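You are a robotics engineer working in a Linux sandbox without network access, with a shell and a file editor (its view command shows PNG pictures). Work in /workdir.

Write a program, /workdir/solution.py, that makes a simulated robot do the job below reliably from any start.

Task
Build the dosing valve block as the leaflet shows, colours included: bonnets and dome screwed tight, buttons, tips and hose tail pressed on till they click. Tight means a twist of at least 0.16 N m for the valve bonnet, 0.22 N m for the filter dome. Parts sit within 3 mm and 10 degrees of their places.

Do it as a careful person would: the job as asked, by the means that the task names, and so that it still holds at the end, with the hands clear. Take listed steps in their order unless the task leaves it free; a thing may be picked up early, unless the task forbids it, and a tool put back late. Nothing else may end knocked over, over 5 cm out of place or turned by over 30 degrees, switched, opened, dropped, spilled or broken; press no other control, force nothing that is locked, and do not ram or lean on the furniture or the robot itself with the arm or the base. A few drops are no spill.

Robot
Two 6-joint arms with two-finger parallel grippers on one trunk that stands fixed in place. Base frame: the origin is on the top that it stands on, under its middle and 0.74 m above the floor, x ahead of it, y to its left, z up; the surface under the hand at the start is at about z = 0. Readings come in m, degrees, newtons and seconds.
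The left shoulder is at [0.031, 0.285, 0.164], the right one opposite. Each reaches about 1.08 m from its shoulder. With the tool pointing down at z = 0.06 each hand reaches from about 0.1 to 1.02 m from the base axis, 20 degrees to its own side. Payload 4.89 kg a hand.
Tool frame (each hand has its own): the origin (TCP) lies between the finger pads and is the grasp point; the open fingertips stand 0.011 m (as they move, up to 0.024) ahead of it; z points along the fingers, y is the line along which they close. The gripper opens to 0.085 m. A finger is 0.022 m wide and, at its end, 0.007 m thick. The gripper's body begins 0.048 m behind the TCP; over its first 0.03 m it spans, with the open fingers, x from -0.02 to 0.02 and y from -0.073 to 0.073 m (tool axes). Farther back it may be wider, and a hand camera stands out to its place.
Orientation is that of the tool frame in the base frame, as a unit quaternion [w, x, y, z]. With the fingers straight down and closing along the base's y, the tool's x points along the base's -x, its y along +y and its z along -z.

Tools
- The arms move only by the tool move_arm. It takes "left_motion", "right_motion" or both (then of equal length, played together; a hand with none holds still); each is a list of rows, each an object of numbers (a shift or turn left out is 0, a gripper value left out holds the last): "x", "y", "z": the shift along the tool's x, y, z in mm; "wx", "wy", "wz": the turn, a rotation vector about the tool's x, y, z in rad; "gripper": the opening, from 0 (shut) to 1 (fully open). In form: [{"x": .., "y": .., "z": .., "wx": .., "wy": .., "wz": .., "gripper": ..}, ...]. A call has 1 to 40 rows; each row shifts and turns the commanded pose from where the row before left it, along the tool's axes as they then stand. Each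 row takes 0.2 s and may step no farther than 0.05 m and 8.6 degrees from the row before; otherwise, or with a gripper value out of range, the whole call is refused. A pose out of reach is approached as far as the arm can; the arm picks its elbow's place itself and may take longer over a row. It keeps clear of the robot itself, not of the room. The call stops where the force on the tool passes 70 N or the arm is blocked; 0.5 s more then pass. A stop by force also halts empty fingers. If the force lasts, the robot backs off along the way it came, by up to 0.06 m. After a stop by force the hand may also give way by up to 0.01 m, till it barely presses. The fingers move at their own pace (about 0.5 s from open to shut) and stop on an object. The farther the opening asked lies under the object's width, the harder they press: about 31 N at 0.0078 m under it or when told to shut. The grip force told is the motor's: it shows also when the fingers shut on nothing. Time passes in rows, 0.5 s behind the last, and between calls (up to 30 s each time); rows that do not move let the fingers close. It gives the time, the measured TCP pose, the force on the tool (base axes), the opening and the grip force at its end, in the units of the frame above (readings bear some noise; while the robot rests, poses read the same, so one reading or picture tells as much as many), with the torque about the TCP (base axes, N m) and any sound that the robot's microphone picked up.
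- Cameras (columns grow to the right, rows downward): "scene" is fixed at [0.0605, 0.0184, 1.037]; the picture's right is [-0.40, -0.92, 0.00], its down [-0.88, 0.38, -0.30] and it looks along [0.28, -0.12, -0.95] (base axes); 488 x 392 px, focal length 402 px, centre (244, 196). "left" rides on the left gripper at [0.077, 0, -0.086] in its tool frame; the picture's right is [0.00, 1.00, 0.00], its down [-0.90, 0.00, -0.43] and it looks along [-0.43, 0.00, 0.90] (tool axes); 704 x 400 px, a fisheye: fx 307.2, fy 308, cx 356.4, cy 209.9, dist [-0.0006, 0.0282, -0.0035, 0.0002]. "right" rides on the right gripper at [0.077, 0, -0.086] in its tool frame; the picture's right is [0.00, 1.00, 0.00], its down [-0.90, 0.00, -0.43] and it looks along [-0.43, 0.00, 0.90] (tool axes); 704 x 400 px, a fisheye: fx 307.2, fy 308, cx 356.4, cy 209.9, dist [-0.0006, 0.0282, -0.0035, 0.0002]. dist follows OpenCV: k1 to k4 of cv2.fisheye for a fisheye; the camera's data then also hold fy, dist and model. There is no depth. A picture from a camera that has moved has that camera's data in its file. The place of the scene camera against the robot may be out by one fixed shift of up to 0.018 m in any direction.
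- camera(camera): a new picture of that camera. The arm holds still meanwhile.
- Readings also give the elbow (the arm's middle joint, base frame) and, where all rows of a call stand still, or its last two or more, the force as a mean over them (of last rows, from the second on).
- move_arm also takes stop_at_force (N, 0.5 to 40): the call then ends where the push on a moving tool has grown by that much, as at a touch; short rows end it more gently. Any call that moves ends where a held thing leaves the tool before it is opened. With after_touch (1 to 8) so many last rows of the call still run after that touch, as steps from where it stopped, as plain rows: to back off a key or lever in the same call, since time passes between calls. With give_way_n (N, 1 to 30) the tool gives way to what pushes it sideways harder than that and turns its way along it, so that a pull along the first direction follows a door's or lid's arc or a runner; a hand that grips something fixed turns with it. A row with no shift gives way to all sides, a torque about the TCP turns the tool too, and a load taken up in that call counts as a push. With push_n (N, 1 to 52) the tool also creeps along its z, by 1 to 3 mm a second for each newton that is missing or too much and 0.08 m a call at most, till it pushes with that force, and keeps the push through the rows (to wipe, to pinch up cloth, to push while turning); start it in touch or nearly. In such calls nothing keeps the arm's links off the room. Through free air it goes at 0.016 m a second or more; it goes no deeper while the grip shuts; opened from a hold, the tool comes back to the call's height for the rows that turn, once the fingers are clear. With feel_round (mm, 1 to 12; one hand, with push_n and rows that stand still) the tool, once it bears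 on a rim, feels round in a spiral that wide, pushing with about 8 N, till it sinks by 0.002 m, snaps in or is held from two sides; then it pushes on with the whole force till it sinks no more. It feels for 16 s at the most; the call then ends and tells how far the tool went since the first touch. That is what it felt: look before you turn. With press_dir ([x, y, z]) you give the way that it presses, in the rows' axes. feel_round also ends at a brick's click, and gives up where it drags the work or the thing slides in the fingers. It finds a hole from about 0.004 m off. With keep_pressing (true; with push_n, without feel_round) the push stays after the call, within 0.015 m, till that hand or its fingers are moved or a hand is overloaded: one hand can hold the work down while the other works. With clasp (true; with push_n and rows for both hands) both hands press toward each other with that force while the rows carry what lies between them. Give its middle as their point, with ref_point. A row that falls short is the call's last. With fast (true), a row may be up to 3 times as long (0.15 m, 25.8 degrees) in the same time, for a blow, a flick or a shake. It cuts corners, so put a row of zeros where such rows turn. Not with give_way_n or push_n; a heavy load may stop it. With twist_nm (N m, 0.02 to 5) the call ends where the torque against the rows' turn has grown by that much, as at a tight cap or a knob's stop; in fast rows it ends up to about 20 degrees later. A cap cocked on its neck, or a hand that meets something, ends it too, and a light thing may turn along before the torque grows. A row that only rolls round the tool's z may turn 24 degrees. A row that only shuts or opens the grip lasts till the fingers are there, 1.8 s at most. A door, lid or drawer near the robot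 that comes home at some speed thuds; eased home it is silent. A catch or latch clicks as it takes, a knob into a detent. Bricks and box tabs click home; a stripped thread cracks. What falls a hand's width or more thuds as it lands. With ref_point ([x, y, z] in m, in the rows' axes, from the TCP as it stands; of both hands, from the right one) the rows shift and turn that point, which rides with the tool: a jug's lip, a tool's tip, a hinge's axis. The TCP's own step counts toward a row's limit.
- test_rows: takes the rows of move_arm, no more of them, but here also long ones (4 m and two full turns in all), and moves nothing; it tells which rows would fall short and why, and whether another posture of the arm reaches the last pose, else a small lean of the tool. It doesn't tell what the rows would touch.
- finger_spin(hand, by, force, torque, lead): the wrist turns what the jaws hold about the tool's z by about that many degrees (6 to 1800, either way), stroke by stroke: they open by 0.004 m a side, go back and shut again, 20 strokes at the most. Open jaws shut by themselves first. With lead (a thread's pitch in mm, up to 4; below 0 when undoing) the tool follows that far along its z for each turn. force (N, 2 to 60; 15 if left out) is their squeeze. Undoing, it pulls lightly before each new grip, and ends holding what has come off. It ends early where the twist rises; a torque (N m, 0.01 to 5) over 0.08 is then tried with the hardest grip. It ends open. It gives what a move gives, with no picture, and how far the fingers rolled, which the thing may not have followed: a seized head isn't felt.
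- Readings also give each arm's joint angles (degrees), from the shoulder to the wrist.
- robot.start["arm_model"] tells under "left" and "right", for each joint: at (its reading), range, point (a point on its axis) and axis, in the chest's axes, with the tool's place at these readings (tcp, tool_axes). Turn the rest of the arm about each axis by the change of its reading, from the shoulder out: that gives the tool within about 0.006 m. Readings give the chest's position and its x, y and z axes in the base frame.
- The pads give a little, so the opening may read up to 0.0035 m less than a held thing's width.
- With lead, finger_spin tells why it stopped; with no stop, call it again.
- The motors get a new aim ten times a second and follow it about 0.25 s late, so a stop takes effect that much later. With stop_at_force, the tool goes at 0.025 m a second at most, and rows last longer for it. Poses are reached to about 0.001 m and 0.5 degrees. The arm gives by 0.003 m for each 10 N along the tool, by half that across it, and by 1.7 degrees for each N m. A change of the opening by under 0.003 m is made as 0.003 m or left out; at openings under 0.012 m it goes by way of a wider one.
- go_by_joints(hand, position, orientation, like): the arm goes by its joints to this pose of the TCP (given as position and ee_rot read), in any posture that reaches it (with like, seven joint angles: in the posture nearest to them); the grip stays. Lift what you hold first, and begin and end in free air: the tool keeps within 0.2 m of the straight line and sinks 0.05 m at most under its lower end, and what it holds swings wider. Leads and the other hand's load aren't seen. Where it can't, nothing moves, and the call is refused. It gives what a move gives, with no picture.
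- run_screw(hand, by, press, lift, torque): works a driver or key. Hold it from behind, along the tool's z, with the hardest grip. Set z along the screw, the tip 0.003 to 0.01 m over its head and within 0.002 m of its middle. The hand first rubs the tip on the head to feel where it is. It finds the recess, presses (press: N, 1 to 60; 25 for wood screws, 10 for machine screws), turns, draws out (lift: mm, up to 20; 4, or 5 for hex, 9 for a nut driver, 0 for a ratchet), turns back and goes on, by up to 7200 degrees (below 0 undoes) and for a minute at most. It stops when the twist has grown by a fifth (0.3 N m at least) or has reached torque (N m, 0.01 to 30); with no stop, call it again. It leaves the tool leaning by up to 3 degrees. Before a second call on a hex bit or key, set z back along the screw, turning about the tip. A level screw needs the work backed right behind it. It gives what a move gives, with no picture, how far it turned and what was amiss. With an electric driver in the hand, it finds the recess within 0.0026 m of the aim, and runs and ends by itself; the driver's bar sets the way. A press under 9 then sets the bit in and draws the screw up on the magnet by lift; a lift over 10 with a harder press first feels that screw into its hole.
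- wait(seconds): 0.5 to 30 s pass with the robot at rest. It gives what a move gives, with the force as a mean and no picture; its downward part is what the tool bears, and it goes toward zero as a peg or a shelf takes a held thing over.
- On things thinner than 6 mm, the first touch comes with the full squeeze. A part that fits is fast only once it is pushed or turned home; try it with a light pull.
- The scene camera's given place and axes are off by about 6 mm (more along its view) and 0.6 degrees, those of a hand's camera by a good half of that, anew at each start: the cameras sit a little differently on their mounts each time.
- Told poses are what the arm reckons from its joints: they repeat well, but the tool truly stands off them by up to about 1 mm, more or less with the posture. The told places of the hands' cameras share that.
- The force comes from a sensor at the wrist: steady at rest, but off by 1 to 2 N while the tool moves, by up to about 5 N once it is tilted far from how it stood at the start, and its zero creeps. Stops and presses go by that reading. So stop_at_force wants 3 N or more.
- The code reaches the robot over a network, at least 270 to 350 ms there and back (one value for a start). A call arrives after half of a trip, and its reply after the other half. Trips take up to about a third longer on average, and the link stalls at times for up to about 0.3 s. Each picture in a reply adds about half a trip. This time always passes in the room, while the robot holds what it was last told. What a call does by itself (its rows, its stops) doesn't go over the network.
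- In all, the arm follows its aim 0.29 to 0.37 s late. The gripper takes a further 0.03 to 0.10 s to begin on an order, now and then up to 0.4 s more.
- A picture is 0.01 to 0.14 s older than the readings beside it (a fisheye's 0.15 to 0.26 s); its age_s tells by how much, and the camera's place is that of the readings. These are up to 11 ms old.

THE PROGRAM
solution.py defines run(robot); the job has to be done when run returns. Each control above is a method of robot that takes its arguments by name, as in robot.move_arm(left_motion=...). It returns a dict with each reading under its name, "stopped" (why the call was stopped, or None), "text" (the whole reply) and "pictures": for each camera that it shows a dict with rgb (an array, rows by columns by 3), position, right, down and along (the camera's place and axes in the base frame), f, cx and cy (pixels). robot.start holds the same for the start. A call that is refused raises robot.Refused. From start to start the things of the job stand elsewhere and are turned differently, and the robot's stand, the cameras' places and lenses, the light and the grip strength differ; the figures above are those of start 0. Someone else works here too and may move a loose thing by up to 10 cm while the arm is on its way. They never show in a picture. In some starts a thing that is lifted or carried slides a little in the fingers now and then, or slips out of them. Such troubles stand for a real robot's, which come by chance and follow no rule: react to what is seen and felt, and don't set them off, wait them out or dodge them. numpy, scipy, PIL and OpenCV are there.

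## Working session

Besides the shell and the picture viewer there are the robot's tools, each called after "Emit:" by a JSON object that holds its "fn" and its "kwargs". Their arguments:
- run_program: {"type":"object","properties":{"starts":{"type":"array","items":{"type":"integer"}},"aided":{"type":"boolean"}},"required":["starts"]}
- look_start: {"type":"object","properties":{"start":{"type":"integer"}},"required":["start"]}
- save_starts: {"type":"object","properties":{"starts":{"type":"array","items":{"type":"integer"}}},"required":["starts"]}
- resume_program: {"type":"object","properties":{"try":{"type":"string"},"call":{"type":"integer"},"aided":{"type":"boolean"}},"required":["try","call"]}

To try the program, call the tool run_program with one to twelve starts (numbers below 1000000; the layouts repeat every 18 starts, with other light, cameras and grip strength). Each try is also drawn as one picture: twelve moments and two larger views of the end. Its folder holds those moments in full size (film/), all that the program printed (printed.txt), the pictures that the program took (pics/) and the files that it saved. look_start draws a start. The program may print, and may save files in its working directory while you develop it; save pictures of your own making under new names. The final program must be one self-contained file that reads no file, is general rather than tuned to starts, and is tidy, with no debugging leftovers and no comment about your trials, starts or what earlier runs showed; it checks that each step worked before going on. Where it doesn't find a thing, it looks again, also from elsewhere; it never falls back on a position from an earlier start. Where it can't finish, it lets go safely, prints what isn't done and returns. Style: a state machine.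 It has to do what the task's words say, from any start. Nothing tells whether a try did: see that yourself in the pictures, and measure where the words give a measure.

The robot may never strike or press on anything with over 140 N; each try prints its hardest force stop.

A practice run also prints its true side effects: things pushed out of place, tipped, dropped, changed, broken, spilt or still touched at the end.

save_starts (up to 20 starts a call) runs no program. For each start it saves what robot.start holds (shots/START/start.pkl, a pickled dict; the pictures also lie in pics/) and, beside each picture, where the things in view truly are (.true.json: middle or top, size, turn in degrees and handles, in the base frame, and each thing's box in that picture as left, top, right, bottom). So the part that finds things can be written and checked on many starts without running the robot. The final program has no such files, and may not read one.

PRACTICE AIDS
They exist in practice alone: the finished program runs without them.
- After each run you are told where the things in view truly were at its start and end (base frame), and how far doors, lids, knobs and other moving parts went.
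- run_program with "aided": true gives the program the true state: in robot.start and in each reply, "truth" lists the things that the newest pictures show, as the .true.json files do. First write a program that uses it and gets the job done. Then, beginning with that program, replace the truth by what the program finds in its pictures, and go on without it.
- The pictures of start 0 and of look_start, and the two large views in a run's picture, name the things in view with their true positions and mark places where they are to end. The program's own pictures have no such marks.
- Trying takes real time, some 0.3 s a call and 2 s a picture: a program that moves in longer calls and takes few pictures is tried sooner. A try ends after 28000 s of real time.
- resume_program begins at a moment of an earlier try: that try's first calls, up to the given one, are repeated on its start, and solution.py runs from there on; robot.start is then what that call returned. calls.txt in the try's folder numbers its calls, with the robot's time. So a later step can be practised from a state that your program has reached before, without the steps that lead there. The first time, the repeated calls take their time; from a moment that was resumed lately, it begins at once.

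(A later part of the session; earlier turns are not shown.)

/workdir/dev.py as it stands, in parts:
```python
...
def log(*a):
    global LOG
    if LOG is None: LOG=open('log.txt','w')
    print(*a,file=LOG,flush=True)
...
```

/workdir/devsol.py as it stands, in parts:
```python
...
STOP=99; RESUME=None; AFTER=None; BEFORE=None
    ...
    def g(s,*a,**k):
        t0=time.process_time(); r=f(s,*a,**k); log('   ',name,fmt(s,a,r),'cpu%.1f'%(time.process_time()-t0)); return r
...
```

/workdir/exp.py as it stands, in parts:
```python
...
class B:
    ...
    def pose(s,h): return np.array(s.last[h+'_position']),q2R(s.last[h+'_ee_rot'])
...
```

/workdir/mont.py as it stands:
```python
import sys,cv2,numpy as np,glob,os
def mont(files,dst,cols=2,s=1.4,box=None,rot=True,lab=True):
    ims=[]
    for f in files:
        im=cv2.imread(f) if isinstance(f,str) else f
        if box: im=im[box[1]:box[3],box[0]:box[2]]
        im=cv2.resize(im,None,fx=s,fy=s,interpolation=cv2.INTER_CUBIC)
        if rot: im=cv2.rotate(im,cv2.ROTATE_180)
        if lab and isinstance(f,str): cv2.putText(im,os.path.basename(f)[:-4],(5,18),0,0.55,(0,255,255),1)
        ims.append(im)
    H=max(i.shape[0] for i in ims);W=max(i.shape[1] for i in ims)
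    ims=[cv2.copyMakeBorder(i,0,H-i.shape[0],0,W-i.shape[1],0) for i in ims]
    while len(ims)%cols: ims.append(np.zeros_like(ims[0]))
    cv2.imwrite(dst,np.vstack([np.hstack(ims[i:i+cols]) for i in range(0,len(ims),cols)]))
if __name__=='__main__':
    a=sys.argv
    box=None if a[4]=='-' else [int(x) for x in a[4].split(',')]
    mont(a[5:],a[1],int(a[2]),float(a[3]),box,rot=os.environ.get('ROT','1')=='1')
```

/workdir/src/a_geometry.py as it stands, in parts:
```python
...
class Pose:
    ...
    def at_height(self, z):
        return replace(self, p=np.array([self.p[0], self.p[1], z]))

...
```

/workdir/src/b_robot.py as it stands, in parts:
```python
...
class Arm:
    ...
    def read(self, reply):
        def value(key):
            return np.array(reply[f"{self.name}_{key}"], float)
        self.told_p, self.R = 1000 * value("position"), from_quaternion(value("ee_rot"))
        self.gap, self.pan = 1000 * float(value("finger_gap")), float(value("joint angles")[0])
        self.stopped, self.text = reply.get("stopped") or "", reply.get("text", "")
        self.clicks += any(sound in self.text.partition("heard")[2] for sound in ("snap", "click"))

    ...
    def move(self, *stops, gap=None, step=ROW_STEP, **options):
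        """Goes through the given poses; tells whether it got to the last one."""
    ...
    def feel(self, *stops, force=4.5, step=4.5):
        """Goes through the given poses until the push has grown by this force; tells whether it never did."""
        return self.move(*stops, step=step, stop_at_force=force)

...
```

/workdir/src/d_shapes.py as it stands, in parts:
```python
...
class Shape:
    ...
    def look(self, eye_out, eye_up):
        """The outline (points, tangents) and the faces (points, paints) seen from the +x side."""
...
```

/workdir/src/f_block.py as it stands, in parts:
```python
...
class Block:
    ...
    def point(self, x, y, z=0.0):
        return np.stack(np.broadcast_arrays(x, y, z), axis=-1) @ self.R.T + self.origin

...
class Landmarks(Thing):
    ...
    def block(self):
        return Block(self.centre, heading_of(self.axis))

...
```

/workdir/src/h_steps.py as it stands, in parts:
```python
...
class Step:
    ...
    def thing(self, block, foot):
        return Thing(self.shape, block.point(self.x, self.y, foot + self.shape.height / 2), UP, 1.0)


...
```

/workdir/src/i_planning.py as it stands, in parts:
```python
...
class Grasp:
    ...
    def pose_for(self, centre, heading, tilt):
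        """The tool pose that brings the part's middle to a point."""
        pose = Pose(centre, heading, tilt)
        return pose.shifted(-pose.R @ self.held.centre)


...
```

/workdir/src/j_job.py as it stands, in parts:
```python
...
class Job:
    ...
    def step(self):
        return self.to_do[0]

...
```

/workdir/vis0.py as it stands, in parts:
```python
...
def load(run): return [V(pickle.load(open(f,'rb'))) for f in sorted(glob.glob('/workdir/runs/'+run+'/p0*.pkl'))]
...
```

```bash
cd /workdir && cat src/c_camera.py src/f_block.py
```

```text
# ---------------------------------------------------------------- pictures

OPPONENTS = np.float32([[1, -0.5, -0.5], [0, 0.866, -0.866], [1 / 3, 1 / 3, 1 / 3]])
# A paint's hue, the tolerance of that hue and the least colour strength.
HUES = {"red": (5, 11, 0.6), "orange": (31, 7, 0.65), "yellow": (53, 8, 0.6), "brass": (50, 9, 0.55),
        "green": (130, 16, 0.33), "teal": (178, 13, 0.33), "blue": (213, 13, 0.45),
        "purple": (279, 20, 0.33), "wood": (36, 16, 0.33)}
# A colourless paint's range of lightness, as a logarithm against the block's grey.
GREYS = {"white": (0.1, 9), "grey": (-0.6, 0.3), "steel": (-1.2, 9), "black": (-9, -0.5), "dark": (-9, -0.4)}


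def camera_axes(picture):
    u, _, vt = np.linalg.svd(np.column_stack([picture[key] for key in ("right", "down", "along")]))
    return u @ vt


def ramp(value, zero, one):
    return np.clip((value - zero) / (one - zero), 0, 1)


class Camera:
    """A hand camera: its place on the tool as told and as calibrated, and its colour cast."""

    def __init__(self, picture, tool_p, tool_R):
        self.told_R = tool_R.T @ camera_axes(picture)
        self.told_p = tool_R.T @ (1000 * np.array(picture["position"]) - tool_p)
        self.error = np.zeros(6)        # a shift and a turn in the tool frame
        self.offset = np.zeros(3)       # how far the arm truly stands off its told poses
        self.white = np.full(3, 4.8)    # the logarithm of what the block's grey reads


class View:
    """One picture of a hand camera, with the pose of the tool that it was taken from."""

    def __init__(self, camera, picture, tool_p, gap):
        self.camera, self.told_p, self.gap = camera, tool_p, gap
        self.tool_R = camera_axes(picture) @ camera.told_R.T
        self.focal = np.array([picture["f"], picture["fy"]])
        self.centre = np.array([picture["cx"], picture["cy"]])
        self.lens = picture["dist"]
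        self.rgb = np.asarray(picture["rgb"], np.uint8)
        self.size = np.array(self.rgb.shape[1::-1])
        self.update()

    def update(self):
        """Takes over the camera's newest calibration."""
        camera, self.maps = self.camera, {}
        self.tool_p = self.told_p + camera.offset
        self.eye = self.tool_p + self.tool_R @ (camera.told_p + camera.error[:3])
        self.R = self.tool_R @ rotation(camera.error[3:]) @ camera.told_R

    def project(self, points):
        local = (points - self.eye) @ self.R
        out = np.hypot(local[..., 0], local[..., 1]) + 1e-9
        angle = np.arctan2(out, local[..., 2])
        square, k = angle * angle, self.lens
        bent = angle * (1 + square * (k[0] + square * (k[1] + square * (k[2] + square * k[3]))))
        return local[..., :2] * (bent / out)[..., None] * self.focal + self.centre

    def sees(self, points):
        """Which points are inside the picture and not behind the gripper."""
        pixels = self.project(points)
        seen = ((pixels > 5) & (pixels < self.size - 6)).all(axis=-1)
        seen &= np.linalg.norm(pixels - self.size / 2, axis=-1) < self.size[0] / 2 - 12
        eye, rays = (self.eye - self.tool_p) @ self.tool_R, (points - self.eye) @ self.tool_R
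        g, t = self.gap / 2, fingertip(self.gap)
        for low, high in (([-11, g - 0.3, -60], [11, g + 14, t]),
                          ([-14, g + 2, -90], [14, g + 28, t - 40]),
                          ([-19, 0, -120], [19, 0.5 * g + 52, -46])):
            for flip in ([1, 1, 1], [1, -1, 1]):
                seen &= ~ray_hits_box(eye * flip, rays * flip, low, high)
        return seen

    def map(self, name):
        """The picture's tones, its edges ("grain") or its likeness to a paint, kept as integers."""
        if name not in self.maps:
            if name == "tone":
                values = cv2.GaussianBlur(np.sqrt(self.rgb + np.float32(8)), (0, 0), 0.7)
            else:
                values = self.grain() if name == "grain" else self.likeness(name)
            self.maps[name] = (1000 * values).astype(np.int16)
        return self.maps[name]

    def read(self, name, pixels):
        flat = np.asarray(pixels, np.float32).reshape(len(pixels), -1, 2)
        values = cv2.remap(self.map(name), flat, None, cv2.INTER_LINEAR)
        return values.reshape(pixels.shape[:-1] + values.shape[2:]) / np.float32(1000)

    def grain(self):
        """The direction of the edges as a vector of the doubled angle, and how clear they are."""
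        gx = cv2.Sobel(self.map("tone"), cv2.CV_32F, 1, 0, scale=1 / 8000)
        gy = cv2.Sobel(self.map("tone"), cv2.CV_32F, 0, 1, scale=1 / 8000)
        xx, yy, xy = (gx * gx).sum(axis=2), (gy * gy).sum(axis=2), (gx * gy).sum(axis=2)
        return np.dstack([xx - yy, 2 * xy, xx + yy]) / (xx + yy + 0.17 ** 2)[..., None]

    def likeness(self, paint):
        logs = np.log(cv2.GaussianBlur(self.rgb, (3, 3), 0.6) + np.float32(8)) - np.float32(self.camera.white)
        warm, green, light = cv2.split(cv2.transform(logs, OPPONENTS))
        strength, hue = cv2.cartToPolar(warm, green, angleInDegrees=True)
        if paint in HUES:
            middle, width, least = HUES[paint]
            return ramp(np.abs(wrap(hue - middle)), 1.6 * width, width) * ramp(strength, 0.7 * least, least)
        darkest, lightest = GREYS[paint]
        like = ramp(light, darkest - 0.3, darkest) * ramp(light, lightest + 0.3, lightest)
        if paint == "steel":
            glitter = np.abs(light - cv2.GaussianBlur(light, (0, 0), 2.5))
            like *= ramp(cv2.GaussianBlur(glitter, (0, 0), 2), 0.04, 0.12)
        return like if paint == "dark" else like * ramp(strength, 0.32, 0.2)

    def support(self, points, tangents, shifts):
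        """How well the picture's edges follow an outline (-1 to 1), for each shifted copy of it."""
        dx, dy = unit(self.project(points + 0.1 * tangents) - self.project(points)).T
        grain = self.read("grain", self.project(points + shifts[:, None]))
        return (grain[..., 0] * (dy * dy - dx * dx) - grain[..., 1] * 2 * dx * dy).mean(axis=1)

    def find_edges(self, points, tangents, reach):
        """Looks across each piece of outline for an edge, up to reach pixels away.

        Gives how far off it lies, whether there is one, and how that distance
        changes as the point moves.
        """
        pixels = self.project(points)
        slopes = np.stack([self.project(points + 0.1 * e) - pixels for e in np.eye(3)], axis=1) / 0.1
        normals = unit(np.einsum("nk,nkc->nc", tangents, slopes))[:, ::-1] * [1, -1]
        steps = np.arange(-reach - 1, reach + 1.01, 0.5)
        tones = self.read("tone", pixels[:, None] + steps[:, None] * normals[:, None])
        contrast = np.linalg.norm(tones[:, 2:] - tones[:, :-2], axis=-1)
        before, here, after, steps = contrast[:, :-2], contrast[:, 1:-1], contrast[:, 2:], steps[2:-2]
        peaks = (here >= before) & (here > after) & (here > 0.12)
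        best = np.argmax(peaks * np.sqrt(here) * np.exp(-0.8 * (steps / reach) ** 2), axis=1)
        before, here, after, found = (a[np.arange(len(best)), best] for a in (before, here, after, peaks))
        offsets = steps[best] + 0.25 * np.clip((before - after) / (before - 2 * here + after - 1e-9), -1, 1)
        return offsets, found, np.einsum("nkc,nc->nk", slopes, normals)


def robust_step(slopes, offsets, scale, spread, strayed):
    """The change of parameters that best explains the offsets, given their prior spread."""
    step = np.zeros(len(spread))
    stiffness = np.diag(1 / np.asarray(spread, float) ** 2)
    for _ in range(5):
        weights = 1 / (1 + ((offsets - slopes @ step) / scale) ** 2)
        step = np.linalg.solve(slopes.T @ (slopes * weights[:, None]) + stiffness,
                               slopes.T @ (weights * offsets) - stiffness @ strayed)
    return step


# ---------------------------------------------------------------- the block and its surroundings

BLOCK_HEIGHT, MAT_HEIGHT = 43.0, 9.0
PITCH = 90.0                    # between the bosses
FRONT = -52.0                   # the row of holes, from the bosses
LEFT, MIDDLE, RIGHT = PITCH, 0.0, -PITCH
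LEAFLET_WIDTH, LEAFLET_DEPTH, LEAFLET_HEIGHT = 420.0, 184.0, 262.0


def boss(bore, height, ring=None):
    return Shape("boss", ring, [
        (0, -1, None), (28, -1, None), (28, 0, ring and ""), (26, 0, ring), (20.4, 0, ring and ""),
        (17, 0, None), (17, height, None), (bore + 1, height, ""), (bore, height, ""), (bore, height - 2, None),
        (0, height - 2, None)])


def hole(radius):
    return Shape("hole", None, [(0, -1, None), (radius + 2, -1, None), (radius + 2, 0, ""), (radius, 0, "dark"),
                                (0, 0, None)])


LANDMARKS = [(boss(10.7, 18), 0, LEFT), (boss(11.4, 16, "blue"), 0, MIDDLE), (boss(11.4, 16, "red"), 0, RIGHT),
             (hole(6), FRONT, LEFT), (hole(7.5), FRONT, MIDDLE), (hole(7.5), FRONT, RIGHT)]


@dataclass(frozen=True)
class Block:
    """The block's frame: its origin lies on the top face under the middle boss, x points away."""
    origin: np.ndarray
    heading: float

    @property
    def R(self):
        return about_z(self.heading)

    def point(self, x, y, z=0.0):
        return np.stack(np.broadcast_arrays(x, y, z), axis=-1) @ self.R.T + self.origin

    def local(self, points):
        return (points - self.origin) @ self.R

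    def box(self, low, high):
        low, high = np.array(low, float), np.array(high, float)
        return Box(self.point(*(low + high) / 2), self.R, (high - low) / 2)

    @property
    def marks(self):
        return [Thing(shape, self.point(x, y, shape.height / 2), UP, 1.0) for shape, x, y in LANDMARKS]

    def seen_from(self, eye):
        return [np.concatenate(column) for column in zip(*(mark.seen_from(eye) for mark in self.marks))]


class Landmarks(Thing):
    """The block's bosses and holes as one thing, whose axis is the block's x."""

    @property
    def block(self):
        return Block(self.centre, heading_of(self.axis))

    def seen_from(self, eye):
        return self.block.seen_from(eye)


class Plan:
    """A grid of points on the table, and what the pictures show there."""

    STEP = 3.0

    def __init__(self, views, height_at, seen=None):
        xs, ys = np.arange(30, 760, self.STEP), np.arange(-600, 600, self.STEP)
        self.points = np.stack([*np.meshgrid(xs, ys, indexing="ij"), np.zeros((len(xs), len(ys)))], axis=-1)
        self.points[..., 2] = height_at(self.points)
        self.sights = []
        for view in views:
            sparse = self.points[::3, ::3]
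            weight = view.sees(sparse) * (300 / np.linalg.norm(sparse - view.eye, axis=-1)) ** 4
            if seen:
                weight *= seen(view.eye, sparse)
            weight = cv2.erode(np.float32(weight).repeat(3, 0).repeat(3, 1), np.ones((3, 3)))
            self.sights.append((view, np.float32(view.project(self.points)), weight[:len(xs), :len(ys)]))
        self.total = sum(weight for _, _, weight in self.sights) + 0.02

    def mean(self, value):
        return sum(value(view, pixels) * weight for view, pixels, weight in self.sights) / self.total

    def paint(self, paint):
        return self.mean(lambda view, pixels: view.read(paint, pixels))

    def clutter(self):
        """How much the edges round each point run in all directions, unlike those of a straight border."""
        def measure(view, pixels):
            a, b, clear = cv2.split(cv2.GaussianBlur(view.read("grain", pixels), (0, 0), 5 / self.STEP))
            return clear - np.hypot(a, b)
        clutter = self.mean(measure)
        return clutter - cv2.medianBlur(np.uint8(255 * clutter.clip(0, 1)), 41) / 255

    def peaks(self, values, least, apart, most):
        values, found = values.copy(), []
        while len(found) < most and values.max() > least:
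            i, j = np.unravel_index(values.argmax(), values.shape)
            found.append(self.points[i, j])
            cv2.circle(values, (int(j), int(i)), int(apart / self.STEP), 0, -1)
        return found


class Relief:
    """Things of one height that stand on the marked cells of a plan."""

    def __init__(self, plan, cells, top):
        self.corner, self.top = plan.points[0, 0, :2], top
        self.away = Plan.STEP * (ndimage.distance_transform_edt(~cells) - 0.5) if cells.any() else 999.0 + cells

    def distance(self, points):
        cells = np.moveaxis(points[..., :2] - self.corner, -1, 0) / Plan.STEP
        away = ndimage.map_coordinates(self.away, cells.reshape(2, -1), order=1, mode="nearest")
        return np.hypot(np.maximum(away.reshape(cells.shape[1:]), 0), np.maximum(points[..., 2] - self.top, 0))


def find_block(views):
    """Finds the blue and the red ring a pitch apart; None if they don't show."""
    plan = Plan(views, lambda points: BLOCK_HEIGHT)
    radius = plan.STEP * np.hypot(*np.mgrid[-12:13, -12:13])
    ring, beside = abs(radius - 23) < 4, (radius < 15) | (abs(radius - 33) < 3)
    kernel = ring / ring.sum() - beside / beside.sum()
    blues, reds = (plan.peaks(cv2.filter2D(plan.paint(paint), -1, kernel), 0.15, 30, 4) for paint in ("blue", "red"))
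    for blue in blues:
        for red in reds:
            if abs(np.linalg.norm(blue - red) - PITCH) < 9:
                return Block(blue, heading_of(blue - red) - 90)
    return None


def sight_marks(view, block):
    """Where the block's marks show, by a wide search: points, their offsets in pixels, and the slopes of these."""
    grid = np.mgrid[-18:18.1, -18:18.1].reshape(2, -1).T
    for mark in block.marks:
        points, tangents, _, _ = mark.seen_from(view.eye)
        seen, ray = view.sees(points), mark.centre - view.eye
        if seen.mean() > 0.6:
            across = unit([np.cross(ray, view.R[:, 0]), np.cross(ray, np.cross(ray, view.R[:, 0]))])
            best = grid[view.support(points[seen], tangents[seen], grid @ across).argmax()]
            scale = view.focal[0] / np.linalg.norm(ray)
            yield np.array([mark.centre] * 2), scale * best, scale * across, 2


def sight_edges(view, block, reach):
    """The same for the edges that lie near the marks' outlines, with the number of points that were tried."""
    points, tangents, _, _ = block.seen_from(view.eye)
    seen = view.sees(points)
    if seen.any():
        offsets, found, slopes = view.find_edges(points[seen], tangents[seen], reach)
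        yield points[seen][found], offsets[found], slopes[found], seen.sum()


def calibrate(camera, views, block):
    """Fits the camera's mounting and the block's pose to the pictures; None if they don't agree."""
    camera.error, camera.offset = np.zeros(6), np.zeros(3)
    spread, strayed = np.array([5, 5, 5, 1, 1, 1, 10, 10, 10, 4]), np.zeros(10)
    for reach in (None, None, 5, 4, 3, 2, 2):
        slopes, offsets, count = [], [], 0
        for view in views:
            view.update()
            for points, offset, slope, tried in sight_edges(view, block, reach) if reach else sight_marks(view, block):
                turns = [np.radians(np.cross(points - pivot, slope)) for pivot in (view.eye, block.origin)]
                slopes.append(np.hstack([-slope @ view.tool_R, -turns[0] @ view.tool_R, slope, turns[1][:, 2:]]))
                offsets.append(offset)
                count += tried
        if count < 16:
            return None
        offsets = np.concatenate(offsets)
        step = robust_step(np.vstack(slopes), offsets, reach / 4 if reach else 3, spread, strayed)
        strayed += step
        camera.error = strayed[:6].copy()
        block = Block(block.origin + step[6:9], block.heading + step[9])
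    return block if (np.abs(offsets) < 0.8).sum() > 0.7 * count else None


def balance_white(camera, views, block):
    x, y = np.meshgrid(np.arange(-60.0, 21, 8), [-55.0, -45, -35, 35, 45, 55])
    points = block.point(x.ravel(), y.ravel())
    tones = np.vstack([view.read("tone", view.project(points))[view.sees(points)] for view in views])
    camera.white = 2 * np.log(np.median(tones, axis=0))


def find_leaflet(views, block):
    """The frame in the middle of the leaflet's foot, found by its two slanting sides."""
    slope, shifts = np.array([LEAFLET_DEPTH, 0, LEAFLET_HEIGHT]), np.arange(-90, 90.1, 1.5)
    sides = np.vstack([np.outer(np.linspace(0.03, 0.55, 20), slope) + [0, y, 0]
                       for y in (-LEAFLET_WIDTH / 2, LEAFLET_WIDTH / 2)])
    best, found = -np.inf, None
    for back in np.arange(86, 117, 5.0):
        for turn in np.arange(-4.5, 4.6, 1.5):
            foot = Block(block.point(back, 0, -BLOCK_HEIGHT), block.heading + turn)
            points, moves = foot.point(*sides.T), np.outer(shifts, foot.R[:, 1])
            total = np.zeros(len(shifts))
            for view in views:
                shown = view.sees(points)
                if shown.any():
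                    total += shown.sum() * view.support(points[shown], foot.R @ unit(slope), moves)
            if total.max() > best:
                best, found = total.max(), Block(foot.origin + moves[total.argmax()], foot.heading)
    return found


class Bench:
    """What stays put: the table, the block on its mat and the leaflet."""

    def __init__(self, block, leaflet):
        self.block, self.leaflet = block, leaflet
        self.table = block.origin[2] - BLOCK_HEIGHT
        self.steps = [block.box([-230, -390, -60], [80, 390, MAT_HEIGHT - BLOCK_HEIGHT]),
                      block.box([-82, -148, -60], [42, 148, -30]),
                      block.box([-70, -125, -60], [30, 125, 0])]
        lean = np.degrees(np.arctan2(LEAFLET_DEPTH, LEAFLET_HEIGHT))
        length = np.hypot(LEAFLET_DEPTH, LEAFLET_HEIGHT)
        panel_R = leaflet.R @ about_y(lean)
        self.panel = Box(leaflet.origin + panel_R @ [30, 0, length / 2], panel_R,
                         np.array([33, LEAFLET_WIDTH / 2 + 2, length / 2 + 4]))
        self.top = Box(np.array([0, 0, self.table - 100]), np.eye(3), np.array([3000, 3000, 100]))
        self.bosses = [Post(block.point(0, y, height), 15.8) for y, height in ((LEFT, 18), (MIDDLE, 16), (RIGHT, 16))]
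        self.fixtures = [self.panel, leaflet.box([0, -LEAFLET_WIDTH / 2, 0], [LEAFLET_DEPTH, LEAFLET_WIDTH / 2, 10]),
                         *self.bosses, *(Post(SHOULDER * [1, side, 1] + 70 * UP, 80) for side in (1, -1)),
                         Post(np.array([-20.0, 0, 900]), 70)]
        self.stands = self.bystanders = None

    @property
    def solids(self):
        return [self.top, *self.steps, *self.fixtures, self.stands, self.bystanders]

    def find_props(self, views):
        """Notes the parts' wooden stands, and what is larger and warm in colour, as things to keep off."""
        plan = Plan(views, lambda points: self.ground(points) + 11, self.in_sight)
        wood, orange = plan.paint("wood") > 0.4, plan.paint("orange") > 0.6
        on_mat = self.ground(plan.points) > self.table
        stands = wood & on_mat & ~ndimage.binary_dilation(orange, iterations=2)
        large = ndimage.binary_opening(ndimage.binary_fill_holes(wood | orange) & ~on_mat, np.ones((9, 9)))
        self.stands = Relief(plan, ndimage.binary_fill_holes(stands), self.table + MAT_HEIGHT + 12.5)
        self.bystanders = Relief(plan, ndimage.binary_dilation(large, iterations=3), self.table + 95)

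    def open_ground(self, points):
        """Which points lie where a part may be found."""
        x, y, _ = np.moveaxis(self.block.local(points), -1, 0)
        free = (x < 230) & (abs(y) < 500) & (self.bystanders.distance(points) > 5)
        for _, mark_x, mark_y in LANDMARKS:
            free &= np.hypot(x - mark_x, y - mark_y) > 12
        for solid in self.fixtures:
            free &= solid.distance(points) > 5
        return free

    def ground(self, points):
        """The height of what lies under the points."""
        height = np.full(points.shape[:-1], self.table)
        for step in self.steps:
            inside = (np.abs((points - step.centre) @ step.R) < step.half)[..., :2].all(axis=-1)
            height = np.where(inside, step.centre[2] + step.half[2], height)
        return height

    def in_sight(self, eye, points):
        """Which points neither the block nor the leaflet hides from an eye."""
        hidden = np.False_
        for box in (self.steps[-1], self.panel):
            hidden = hidden | ray_hits_box((eye - box.centre) @ box.R, (points - eye) @ box.R, 1 - box.half, box.half - 1)
        return ~hidden
```

```bash
cd /workdir && cat lq.py pm.py t46.py t45.py ed.py sm.py; cat snap.py; cat dev.py | head -80
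```

```text
"""compact call log: lq.py RUN 'start regex' N [skip regex]"""
import sys,re
L=open(f'/workdir/runs/{sys.argv[1]}/log.txt').read().split('\n'); i=next(k for k,l in enumerate(L) if re.search(sys.argv[2],l)); n=0
for l in L[i:]:
    if 'block_now' in l or len(sys.argv)>4 and re.search(sys.argv[4],l): continue
    for a,b in(('head pan.*',''),('stopped in row (\\d+) \\(\\w+ hand\\):','r\\1'),('move_a ',''),('Tz [-0-9.]*',''),("\\{'stop_at_force': ([\\d.]+)\\}",'f\\1'),(' \\d+/\\d+s',''),(", 'press_dir': \\[.*?\\]",''),(" \\{'(insert|setback|press|check|search).*",''),('cpu\\S+',''),(' +',' '),('\\[ ','[')): l=re.sub(a,b,l)
    print(l[:210]); n+=1
    if n>=int(sys.argv[3]): break
import sys,pickle,cv2
from mont import mont
def pm(run,ids,dst='v/a.png',cols=4,s=1.6,box=(256,130,456,330)):
    ims=[]
    for i in ids:
        rec=pickle.load(open(f'/workdir/runs/{run}/p{i:03d}.pkl','rb')); im=rec[1]['rgb'][...,::-1]
        if box: im=im[box[1]:box[3],box[0]:box[2]]
        im=cv2.rotate(cv2.resize(im,None,fx=s,fy=s,interpolation=cv2.INTER_CUBIC),cv2.ROTATE_180); cv2.putText(im,f'{i} {rec[3]}',(3,14),0,.45,(0,255,255),1); ims.append(im)
    mont(ims,dst,cols,1,rot=False)
if __name__=='__main__':
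    a=sys.argv; kw={}
    if len(a)>3: kw['cols']=int(a[3]); kw['s']=float(a[4])
    if len(a)>5: kw['box']=None if a[5]=='-' else tuple(map(int,a[5].split(',')))
    pm(a[1],[int(i) for i in a[2].split(',')],**kw)
import re,sys,glob,numpy as np
name=sys.argv[1]
for run in sorted(glob.glob('runs/01[25-9]_*')+glob.glob('runs/0[2-9]*')) if len(sys.argv)<3 else ['runs/'+r for r in sys.argv[2:]]:
    try: L=open(run+'/log.txt').read().split('\n')
    except: continue
    out=[]; st=''; cur=''
    for l in L:
        if l.startswith('=='): st=l.split()[1]; cur=l
        if name not in cur: continue
        m=re.search(r'> \[(.*?)\] h(\S+) t(\S+)',l)
        if m: g=np.array(m.group(1).split(),float); tl=m.group(3)
        if 'in_hand' in l: out.append('t'+tl+re.search(r'd(\[.*?\])',l).group(1).replace('  ',' ').replace('[ ','['))
        m=re.search(r"move_a . \[(.*?)\] F \[(.*?)\].*?(stop_at_force|push_n)': ([\d.]+)",l)
        if m and st in('insert','press'):
            p=np.array(m.group(1).split(),float)-g
            if 'TOUCH' in l or m.group(3)=='push_n' or 'heard' in l: out.append(('P' if st=='press' else '')+('f' if m.group(3)[0]=='s' else 'R' if 'feel_r' in l else 'p')+m.group(4)+(':%.1f'%p[2] if st=='insert' else '')+('(%.1f %.1f)'%tuple(p[:2]) if st=='insert' and (m.group(4)=='4.5' or 'feel_r' in l) else '')+('*' if 'heard' in l else ''))
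    if out: print(run[5:],*out[:16])
import re,sys,glob,numpy as np
for run in sorted(glob.glob('runs/01[125]_*')):
    L=open(run+'/log.txt').read().split('== choose seat')[0].split('\n'); out=[]; st=''; b=None
    for l in L:
        if l.startswith('=='): st=l.split()[1]
        if 'block_now' in l: b=np.array(re.search(r'\[(.*?)\]',l).group(1).split(),float)
        if 'in_hand' in l: out.append(re.search(r'd(\[.*?\])',l).group(1).replace(' ',''))
        m=re.search(r"move_a . \[(.*?)\].*stop_at_force': ([\d.]+)",l)
        if m and b is not None:
            p=np.array(m.group(1).split(),float)-b
            if st=='insert' and 'TOUCH' in l: out.append('rel(%.1f %.1f %.1f)'%(p[0],p[1]-90-16.7,p[2]-23.9-18))
            if st=='tamp': out.append(('L' if m.group(2)=='6' else 'T')+'%.0f'%(p[2]-23.5))
        if 'in_place' in l: out.append('|')
    if b is not None: print(run[5:],*out[:14])
def sub(f,a,b):
    f='/workdir/'+f; s=open(f).read(); assert s.count(a)==1,(f,a,s.count(a)); open(f,'w').write(s.replace(a,b))
"""summary of a run: only the odd steps in full, plus in-hand truth errors"""
import sys,re
for run in sys.argv[1:]:
    L=open(f'/workdir/runs/{run}/log.txt').read().split('\n'); steps=[]; cur=None; n=0
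    for l in L:
        m=re.match(r'#(\d+)',l)
        if m:
            n=m.group(1)
            if cur is not None:
                if 'TEST' in l: cur['t']+=' <TEST '+l.split('fall short:')[1][:60]+'>'
                elif 'left the' in l or 'feel_r' in l or 'out of reach' in l or '70 N' in l or 'blocked' in l or 'thud' in l or 'crack' in l:
                    cur['t']+=' <'+re.sub(r'.*?(heard.*|the held.*|feel_r|out of reach|70 N|blocked).*',r'\1',l)[:50]+'>'; cur['odd']=True
        elif l.startswith('== choose') and '{' not in l: cur=dict(t=f'#{n} '+l[10:]+':',odd=False); steps.append(cur)
        elif cur is None: continue
        elif l.startswith('=='):
            cur['t']+=' '+l.split()[1].upper()[:4]; cur['odd']|='setback' in l
        elif 'block_now' in l:
            if float(l.split('snug')[1].split()[0])<.45: cur['t']+=' '+l.strip(); cur['odd']=True
        else:
            l=re.sub(r' +',' ',re.sub(r'cpu[01]\.\d','',l)).strip().replace('[ ','[').replace(' ]',']').replace('-0. ','0 ').replace('0. ','0 ')
            l=re.sub(r'^(follow|examine) \S+ (hose )?\S+',r'\1',l); l=re.sub(r'^in_place .*?\) ','at ',l)
            cur['t']+=' '+l
    print('=====',run)
    for s in steps:
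        if s['odd']: print(s['t'][:2200])
import io,pickle,os
_ALL=SHAPES+[AREA]; _G=globals(); _seen={}
def freeze(job):
    class Pk(pickle.Pickler):
        def persistent_id(s,o):
            if isinstance(o,Shape): return ('shape',_ALL.index(o))
            if isinstance(o,Step): return ('step',STEPS.index(o))
            if isinstance(o,type) and _G.get(o.__name__) is o and o.__name__!='Counter': return ('cls',o.__name__)
            if type(o).__name__=='Rec': return ('robot',)
            if isinstance(o,np.ndarray) and o.size>20000:
                if id(o) not in _seen: _seen[id(o)]=(os.path.abspath(f'big{len(_seen)}.npy'),o); np.save(_seen[id(o)][0],o)
                return ('big',_seen[id(o)][0])
    b=io.BytesIO(); Pk(b).dump(job); return b.getvalue()
def thaw(data,robot=None):
    class Un(pickle.Unpickler):
        def persistent_load(s,p):
            return _ALL[p[1]] if p[0]=='shape' else STEPS[p[1]] if p[0]=='step' else _G[p[1]] if p[0]=='cls' else robot if p[0]=='robot' else np.load(p[1])
    return Un(io.BytesIO(data)).load()
def restore(run,calls,robot=None,which=0):
    f=open(f'/workdir/runs/{run}/states.pk','rb'); S=[]
    while True:
        try: s=pickle.load(f)
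        except EOFError: break
        if s['calls']==calls: S.append(s)
    s=S[which]; return thaw(s['job'],robot),s['state'],s['calls']
import sys,os,pickle,glob,json,time
import numpy as np
np.set_printoptions(suppress=True,linewidth=200,precision=2)
LOG=None
def log(*a):
    global LOG
    if LOG is None: LOG=open('log.txt','w')
    print(*a,file=LOG,flush=True)
class Rec:
    """wraps the robot: logs calls and saves pictures"""
    def __init__(s,robot): s.r=robot; s.start=robot.start; s.Refused=robot.Refused; s.last=robot.start; s.n=0; s.calls=0; s.tag=''; s.t0=time.time()
    def _note(s,name,kw,r):
        s.calls+=1
        if 'left_position' in r: s.last=r
        h=kw.get('hand') or ('left' if 'left_motion' in kw else 'right')
        if name=='test_rows' and 'every row' not in r['text']: log(f'#{s.calls} TEST',r['text'][:300])
        if name in('camera','test_rows'): return
        o={k:v for k,v in kw.items() if not k.endswith('motion') and k!='hand'}
        extra=[l for l in r.get('text','').split('\n') if l.strip() and not any(l.startswith(p) for p in('time_s','left_','right_','chest'))]
        extra=[l for l in extra if 'joints allow' not in l and not l.startswith('stopped')]; st=(r['stopped'] or '').replace('the force on the tool changed by as much as was asked','TOUCH').split('; the commanded')[0]
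        log(f"#{s.calls} {time.time()-s.t0:.0f}/{r['time_s']:.0f}s {name[:6]} {h[0]}",np.round(np.array(r[h+'_position'])*1000,1),'F',np.round(r[h+'_force'],1),'Tz %.2f'%r[h+'_wrist_torque'][2],'g %.1f/%.0f'%(r[h+'_finger_gap']*1000,r[h+'_gripper_force']),o or '',st,' | '.join(extra)[:400])
    def camera(s,camera):
        r=s.r.camera(camera=camera); s.n+=1; s._note('camera',{},r)
        pickle.dump((camera,r['pictures'][camera],{k:v for k,v in s.last.items() if k not in('pictures','truth')},s.tag,r.get('truth')),open(f'p{s.n:03d}.pkl','wb')); log(f'#{s.calls} pic {s.n}',s.tag); return r
    def __getattr__(s,name):
        f=getattr(s.r,name)
        def g(**kw):
            r=f(**kw); s._note(name,kw,r); return r
        return g
```

```bash
cd /workdir && export OMP_NUM_THREADS=1 OPENBLAS_NUM_THREADS=1; python3 lq.py 015_start42 'aim hose tail' 60 | cut -c1-230
```

```text
== aim hose tail (left) 
#448 pic 90 15 aim
 in_hand hose tail d[-0.3 0. -0. ] turn[0.1 -0.2 -0. ] s0.67 snug 0.34 
== insert hose tail (left) 
#449 r [372. -5.1 95.6] F [0. 1.3 0.2] g 12.0/31 f4.5 
#450 r [372.2 -5. 94.1] F [-0.1 0.8 1.1] g 12.0/31 f4.5 r3 TOUCH 
#451 r [372.3 -4.9 94. ] F [0.1 1. 1.2] g 12.0/31 f8 r4 TOUCH 
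#452 r [372.3 -3.9 91.8] F [-2.1 -5. 8.6] g 11.6/30 {'push_n': 9, 'feel_round': 3} the right tool went since the first touch: [0.0, 0.0011, -0.0021]
#453 r [371.9 -3.1 110.1] F [-0.1 1.1 -0.3] g 11.6/31 
== aim hose tail (left)
#454 pic 91 15 aim
 in_hand hose tail d[-0.5 -0. -0. ] turn[-0. -0.2 -0. ] s0.29 snug 0.34 
== insert hose tail (left)
#455 r [372.6 -5. 95.8] F [0.4 0.9 -0.3] g 11.6/31 f4.5 
#456 r [372.4 -4.7 92. ] F [-0.1 0.4 1.3] g 11.6/31 f4.5 r4 TOUCH 
#457 r [372.4 -4.7 91.9] F [0.2 0.5 1.5] g 11.6/32 f8 r5 TOUCH 
#458 r [373.6 -7. 91.2] F [-1. 3.2 1.8] g 11.6/30 {'push_n': 9, 'feel_round': 3} r8 it sank and bears again, or is held from two sides the right tool went since the first touch: [0.0011, -0.0023, -0.0007]
#459 r [372.2 -5.6 112.7] F [-0.1 0. -0.6] g 11.6/30 
== put_aside hose tail (left)
== finish hose tail (left)
#460 r [372.2 -4.5 101.2] F [-0.3 0.6 0.6] g 11.6/31 f4.5 r5 TOUCH 
#461 r [372.2 -4.5 101.1] F [-0.6 0.6 0.3] g 19.6/0 
#462 r [371.6 -4.6 151.4] F [-0.1 0.6 -0.8] g 19.6/0 
#464 r [479.2 -501.2 359.2] F [0.3 1. 0.1] g 19.6/0 
== report hose tail (left)
```

```bash
cd /workdir && export OMP_NUM_THREADS=1 OPENBLAS_NUM_THREADS=1; python3 lq.py 015_start42 'choose hose tail' 16 | cut -c1-230; python3 pm.py 015_start42 89,90,91 3 3 276,150,436,330; python3 t46.py "hose tail" | cut -c1-200
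```

```text
== choose hose tail (left) 
== plan hose tail (left) 
 right [254.5 -35. 61.6] h0 t0.0 open 24 > [372. -5. 88.1] h0 t-0.0 
== approach hose tail (left) 
#440 r [253.7 -35.3 106.9] F [0.1 -0.1 0.7] g 23.2/0 
#442 pic 89 15 approach
 follow brass hose tail [255.5 -35.2 33.5] l0.0 h36 s1.37 d[1. -0.2 0. ] snug 0.45 
== pick hose tail (left) 
#443 r [255.3 -34.8 61.2] F [-0.7 1.1 0.3] g 23.2/0 f4.5 
#444 r [255.3 -34.7 61.2] F [-0.7 1.3 0.8] g 12.0/31 
#445 r [255.3 -35.2 105.8] F [0.1 0.1 -0.9] g 12.0/30 
== carry hose tail (left) 
#447 r [372.3 -5.2 113.8] F [-0.9 0.8 0.3] g 12.0/31 
== aim hose tail (left) 
#448 pic 90 15 aim
 in_hand hose tail d[-0.3 0. -0. ] turn[0.1 -0.2 -0. ] s0.67 snug 0.34 
012_start10 t0.0[-0.5 0.1 -0.1] f4.5:-4.3(0.0 0.3) f16:-4.4 Pf4.5 Pp32*
012_start11 t0.0[0.1 0.1 -0. ] f4.5:-3.1(-0.2 -0.2) f16:-3.2 Pf4.5 Pp32*
012_start12 t0.0[-0.8 -0.3 -0.2] f4.5:5.7(-0.7 -0.1) f8:5.7 R9:-5.4(1.8 0.3) f16:-5.5 Pf4.5 Pp32*
012_start14 t-0.0[-0.3 0.2 -0.1] f4.5:-3.3(-0.1 -0.1) f16:-3.4 Pf4.5 Pp32*
012_start15 t0.0[-0.2 0.2 -0.1] f4.5:-3.6(-0.4 0.1) f16:-3.8 Pf4.5 Pp32*
012_start16 t-0.0[-0.5 0.2 -0.1] f4.5:-3.1(-0.1 0.0) f16:-3.1 Pf4.5 Pp32*
012_start4 t-0.0[0.4 0.1 0.4] f4.5:-3.2(-0.4 -0.1) f16:-3.2 Pf4.5 Pp32*
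012_start5 t0.0[-0.1 0.1 -0.1] f4.5:-3.3(0.0 -0.3) f16:-3.4 Pf4.5 Pp32*
012_start6 t-0.0[-0.1 0.2 -0. ] f4.5:-3.6(-0.1 0.1) f16:-3.6 Pf4.5 Pp32*
012_start7 t-0.0[-0.1 0.2 -0.1] f4.5:-3.0(-0.8 -0.1) f16:-3.0 Pf4.5 Pp32*
012_start8 t-0.0[-0.  0.1 -0.1] f4.5:-4.0(-0.3 0.1) f16:-4.1 Pf4.5 Pp32*
015_start38 t-0.0[0.2 -0. -0. ] f4.5:-2.4(0.0 0.1) f16:-2.5 Pf4.5 Pp28*
015_start40 t-0.0[-0.4 0.1 -0.1] f4.5:-3.9(-0.3 -0.1) f16:-4.0 Pf4.5 Pp28*
015_start41 t-0.0[0. 0. 0.4] f4.5:4.8(-2.0 -0.2) f16:-5.8*
015_start42 t-0.0[-0.3 0. -0. ] f4.5:6.0(0.2 0.0) f8:5.9 R9:3.7(0.3 1.1) t-0.0[-0.5 -0. -0. ] f4.5:3.9(0.4 0.3) f8:3.8 R9:3.1(1.6 -2.0)
015_start43 t-0.0[-0.1 0.1 -0. ] f4.5:-2.8(0.3 0.2) f16:-2.9 Pf4.5 Pp28*
015_start44 t0.0[0.  0.2 -0. ] f4.5:-3.5(-0.7 0.1) f16:-3.6 Pf4.5 Pp28*
015_start45 t-0.0[-0.3 0.1 -0.1] f4.5:-3.5(-0.4 0.2) f16:-3.6 Pf4.5 Pp28*
015_start46 t0.0[0.1 0.1 -0. ] f4.5:-2.8(-0.5 0.1) f16:-2.9 Pf4.5 Pp28*
015_start47 t-0.0[0.2 0. -0. ] f4.5:-3.1(0.1 -0.1) f16:-3.2 Pf4.5 Pp28*
015_start49 t-0.0[-0.3 0.2 -0.1] f4.5:-3.6(-0.2 0.3) f16:-3.7 Pf4.5 Pp28*
```

View /workdir/v/a.png

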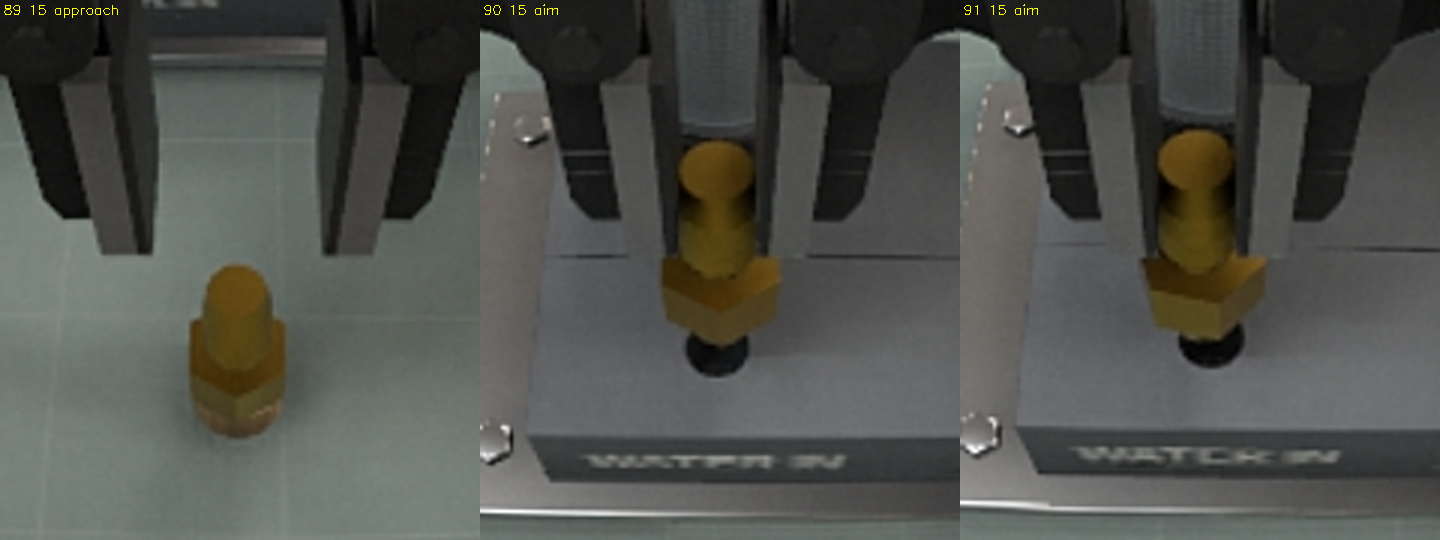

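```bash
cd /workdir && export OMP_NUM_THREADS=1 OPENBLAS_NUM_THREADS=1; cat > t47.py <<'E'
import pickle,sys,glob,re,numpy as np
np.set_printoptions(suppress=True,precision=2,linewidth=200)
for run in ['015_start42','015_start41','012_start12','015_start43','015_start44','015_start45','015_start46','015_start47','012_start10','012_start11']:
    L=open(f'runs/{run}/log.txt').read().split('\n'); cur=''
    for l in L:
        if l.startswith('=='): cur=l
        m=re.match(r'#\d+ pic (\d+) \d+ (\w+)',l)
        if m and 'hose tail' in cur:
            rec=pickle.load(open(f'runs/{run}/p{int(m.group(1)):03d}.pkl','rb'))
            if not rec[4]: continue
            t=[t for t in rec[4] if 'tail' in t['name'] or 'barb' in t['name']]
            tcp=1000*np.array(rec[2][rec[0]+'_position'])
            print(run,m.group(1),m.group(2),tcp,[{k:(np.round(1000*np.array(v),1).tolist() if k in('centre','size') else v) for k,v in x.items() if k not in('box','name')} for x in t])
E
python3 t47.py | cut -c1-260
```

```text
015_start42 89 approach [253.7 -35.3 106.9] []
015_start42 90 aim [372.3  -5.2 113.8] []
015_start42 91 aim [371.9  -3.1 110.1] []
015_start41 131 approach [255.3 -34.1 105.7] [{'centre': [255.0, -35.0, 32.0], 'size': [18.0, 21.0, 46.0], 'yaw': -90.0, 'tilt': 0, 'foot_top_z': [0.009, 0.055]}]
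015_start41 132 aim [373.   -4.4 114.6] [{'centre': [373.0, -5.0, 85.0], 'size': [18.0, 21.0, 46.0], 'yaw': -90.0, 'tilt': 0, 'foot_top_z': [0.062, 0.108]}]
015_start41 133 check [358.3  -5.1 101.2] [{'centre': [372.0, -5.0, 54.0], 'size': [18.0, 21.0, 46.0], 'yaw': -90.0, 'tilt': 0, 'foot_top_z': [0.031, 0.077]}]
012_start12 78 inspect [251.8 -32.1  81. ] []
012_start12 79 inspect [251.8 -39.2  81.1] []
012_start12 80 approach [255.3 -36.1 104.3] []
012_start12 81 aim [370.7  -6.3 113.5] []
012_start12 82 check [356.7  -6.3 100.3] []
015_start43 97 approach [204.8 -34.9 106.3] [{'centre': [205.0, -35.0, 32.0], 'size': [18.0, 21.0, 46.0], 'yaw': -90.0, 'tilt': 0, 'foot_top_z': [0.009, 0.055]}]
015_start43 98 aim [321.2  -5.2 113.3] [{'centre': [321.0, -5.0, 84.0], 'size': [18.0, 21.0, 46.0], 'yaw': -90.0, 'tilt': 0, 'foot_top_z': [0.061, 0.107]}]
015_start43 99 check [307.2  -5.  100.8] [{'centre': [322.0, -5.0, 54.0], 'size': [18.0, 21.0, 46.0], 'yaw': -90.0, 'tilt': 0, 'foot_top_z': [0.031, 0.077]}]
015_start44 109 approach [204.9  65.7 106.5] [{'centre': [205.0, 65.0, 32.0], 'size': [18.0, 21.0, 46.0], 'yaw': -90.0, 'tilt': 0, 'foot_top_z': [0.009, 0.055]}]
015_start44 110 aim [321.9  95.3 114.5] []
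015_start44 111 check [308.1  95.  101. ] []
015_start45 80 approach [255.6 -34.3 106.1] []
015_start45 81 aim [373.1  -4.9 114.4] []
015_start45 82 check [358.2  -5.2 100.6] []
015_start46 84 approach [253.3  64.8 106.5] []
015_start46 85 aim [371.1  95.3 113.4] []
015_start46 86 check [357.   95.1  99.9] []
015_start47 87 inspect [253.8 -32.   78.7] []
015_start47 88 inspect [252.5 -38.7  79.5] []
015_start47 89 approach [255.6 -35.1 106.6] []
015_start47 90 aim [372.7  -4.9 113.3] []
015_start47 91 check [359.2  -5.4 100.1] []
012_start10 89 approach [253.5  64.8 105.5] []
012_start10 90 aim [371.   95.1 114. ] []
012_start10 91 check [358.   94.6 100.1] []
012_start11 106 inspect [253.4 -32.3  80.7] []
012_start11 107 inspect [253.7 -39.3  81. ] []
012_start11 108 approach [255.5 -35.3 106. ] []
012_start11 109 aim [372.9  -5.7 113.8] []
012_start11 110 check [359.1  -5.   99.8] []
```

```bash
cd /workdir && cat > cfg.py <<'E'
RESUME=('015_start42',447,0); STOP=0
def BEFORE(job,R):
    arm=job.arm; job.aim(); g=job.grasp; step=job.step
    def at(foot,dx=0,dy=0): return g.pose_for(step.thing(job.bench.block,foot).centre+[dx,dy,0],g.goal.heading,g.slant)
    def rel(): h=job.held; return np.round(h.at(0)-job.bench.block.point(step.x,step.y,0),1)
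    for dx,dy in [(0,0),(1,0),(-1,0),(0,1),(0,-1),(2,0),(-2,0),(0,2),(0,-2),(0,0)]:
        arm.move(at(8,dx,dy),step=10); arm.move(at(6,dx,dy)); r0=rel()
        arm.feel(at(-6,dx,dy),step=1.5); log('PROBE',dx,dy,r0,rel())
        arm.move(arm.pose.at_height(at(8).p[2]),step=10)
    arm.move(at(22)); arm.look()
E
cp devsol.py solution.py
```

```text
(no output)
```

Emit:
{"fn": "resume_program", "kwargs": {"try": "015_start42", "call": 447, "aided": true}}

```text
start 42: the program ran to its end; ended at 1179 s after 43 calls; force stops 0; side effects: dv tail is still touched; picture: runs/017_start42/film.png
truly, at the start (base frame, m): valve seat middle [0.305, 0.115, 0.016], turned -90.0 degrees; blue valve stem middle [0.425, 0.205, 0.045], turned -175.0 degrees; valve spring middle [0.355, 0.148, 0.019], turned 92.0 degrees; white nozzle middle [0.487, 0.145, 0.027], turned -90.0 degrees; valve seat middle [0.188, -0.317, 0.012], turned -170.0 degrees; red valve stem middle [0.465, -0.305, 0.045], turned -90.0 degrees; valve spring middle [0.465, -0.375, 0.019], turned -90.0 degrees; black nozzle middle [0.385, -0.305, 0.027], turned -90.0 degrees; inlet filter middle [0.319, -0.264, 0.03], turned -73.0 degrees; bowl gasket middle [0.255, -0.165, 0.019], turned -90.0 degrees; valve bonnet middle [0.442, 0.097, 0.029], turned -51.0 degrees; blue valve button middle [0.275, 0.205, 0.017], turned -90.0 degrees; yellow metering tip middle [0.255, 0.045, 0.026], turned -90.0 degrees; valve bonnet middle [0.365, -0.395, 0.035], turned -90.0 degrees; red valve button middle [0.275, -0.395, 0.017], turned -90.0 degrees; purple metering tip middle [0.169, -0.264, 0.007], turned 21.0 degrees
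truly, at the end (base frame, m): valve seat middle [0.425, -0.095, 0.06], turned -90.0 degrees; blue valve stem middle [0.424, -0.095, 0.079], turned -175.0 degrees; valve spring middle [0.425, -0.185, 0.083], turned 93.0 degrees; white nozzle middle [0.373, -0.095, 0.044], turned -89.0 degrees; valve seat middle [0.424, -0.185, 0.06], turned 150.0 degrees; red valve stem middle [0.424, -0.185, 0.079], turned -89.0 degrees; valve spring middle [0.423, -0.095, 0.083], turned -90.0 degrees; black nozzle middle [0.372, -0.185, 0.044], turned -91.0 degrees; inlet filter middle [0.425, -0.005, 0.074], turned -73.0 degrees; bowl gasket middle [0.425, -0.005, 0.045], turned -15.0 degrees; valve bonnet middle [0.424, -0.185, 0.071], turned 56.0 degrees; blue valve button middle [0.424, -0.095, 0.114], turned -90.0 degrees; yellow metering tip middle [0.255, 0.045, 0.026], turned -90.0 degrees; valve bonnet middle [0.424, -0.095, 0.071], turned -81.0 degrees; red valve button middle [0.424, -0.185, 0.114], turned -90.0 degrees; purple metering tip middle [0.169, -0.264, 0.007], turned 21.0 degrees
done 15 t1179 cpu2
```

```bash
cd /workdir && python3 lq.py 017_start42 'resumed' 80 | grep -E 'PROBE|TOUCH|in_hand|heard'; grep block_now runs/017_start42/log.txt
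```

```text
 in_hand hose tail d[-0.3 -0. -0. ] turn[-0. -0.3 0. ] s0.61 snug 0.34 
#451 r [372.3 -4.9 94.2] F [0.4 0.9 1.2] g 12.0/31 f4.5 r5 TOUCH 
PROBE 0 0 [-0. -0.2 5.5] [0.3 0.1 2.6]
#455 r [373. -4.9 94. ] F [-0.9 0. 1.3] g 12.0/31 f4.5 r5 TOUCH 
PROBE 1 0 [1. 0. 6.3] [0.8 0.1 2.4]
#459 r [371.4 -5. 94.3] F [1.1 0.1 1.4] g 12.0/31 f4.5 r5 TOUCH 
PROBE -1 0 [-0.7 0.1 6.5] [-0.8 0. 2.7]
#463 r [372.5 -4.2 93.9] F [-0.9 0. 0.9] g 12.0/31 f4.5 r5 TOUCH 
PROBE 0 1 [0.5 1. 6.3] [0.6 0.8 2.3]
#467 r [372. -6. 94.] F [0.6 1.6 0.9] g 12.0/31 f4.5 r5 TOUCH 
PROBE 0 -1 [0.1 -0.6 6.9] [-0.2 -0.8 2.4]
#471 r [374.1 -5. 94.3] F [-0.5 0.7 1.1] g 12.0/31 f4.5 r5 TOUCH 
PROBE 2 0 [2.2 -0.4 5.8] [1.9 0.2 2.7]
#475 r [369.9 -5.1 94.4] F [2.3 1. 0.8] g 12.0/31 f4.5 r5 TOUCH 
PROBE -2 0 [-2. -0.4 6.2] [-2.3 0.1 2.8]
#479 r [372.1 -3. 97.5] F [-0.1 0.7 -0.1] g 12.0/30 f4.5 r3 TOUCH 
PROBE 0 2 [0.2 1.6 7.3] [0.2 1.9 5.9]
#483 r [371.7 -6.5 94.4] F [-1.3 5.1 1.7] g 12.0/30 f4.5 r5 TOUCH 
PROBE 0 -2 [-0.1 -1.2 6. ] [-0. -1.2 2.8]
#487 r [372.1 -4.9 94.3] F [0.4 0.7 1.4] g 12.0/31 f4.5 r5 TOUCH 
PROBE 0 0 [0.3 -1.2 5.9] [0.2 -0.2 2.7]
    block_now [424.56 -94.94  42.98] 0.10 snug 0.79 cpu0.1
```

```bash
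cd /workdir && export OMP_NUM_THREADS=1; cat > t48.py <<'E'
import pickle,cv2,sys,numpy as np
from mont import mont
ims=[]
for run,i in [('015_start42',89),('015_start42',90),('015_start42',91),('017_start42',2),('015_start45',80),('015_start45',81),('015_start41',132),('012_start12',81)]:
    rec=pickle.load(open(f'runs/{run}/p{i:03d}.pkl','rb')); im=rec[1]['rgb'][...,::-1][180:300,321:391]
    im=np.uint8(255*(im/255.)**0.65)
    im=cv2.rotate(cv2.resize(im,None,fx=5,fy=5,interpolation=cv2.INTER_CUBIC),cv2.ROTATE_180); cv2.putText(im,f'{run} {i}',(3,14),0,.45,(0,255,255),1); ims.append(im)
mont(ims,'v/a.png',4,1,rot=False)
E
python3 t48.py
```

```text
(no output)
```

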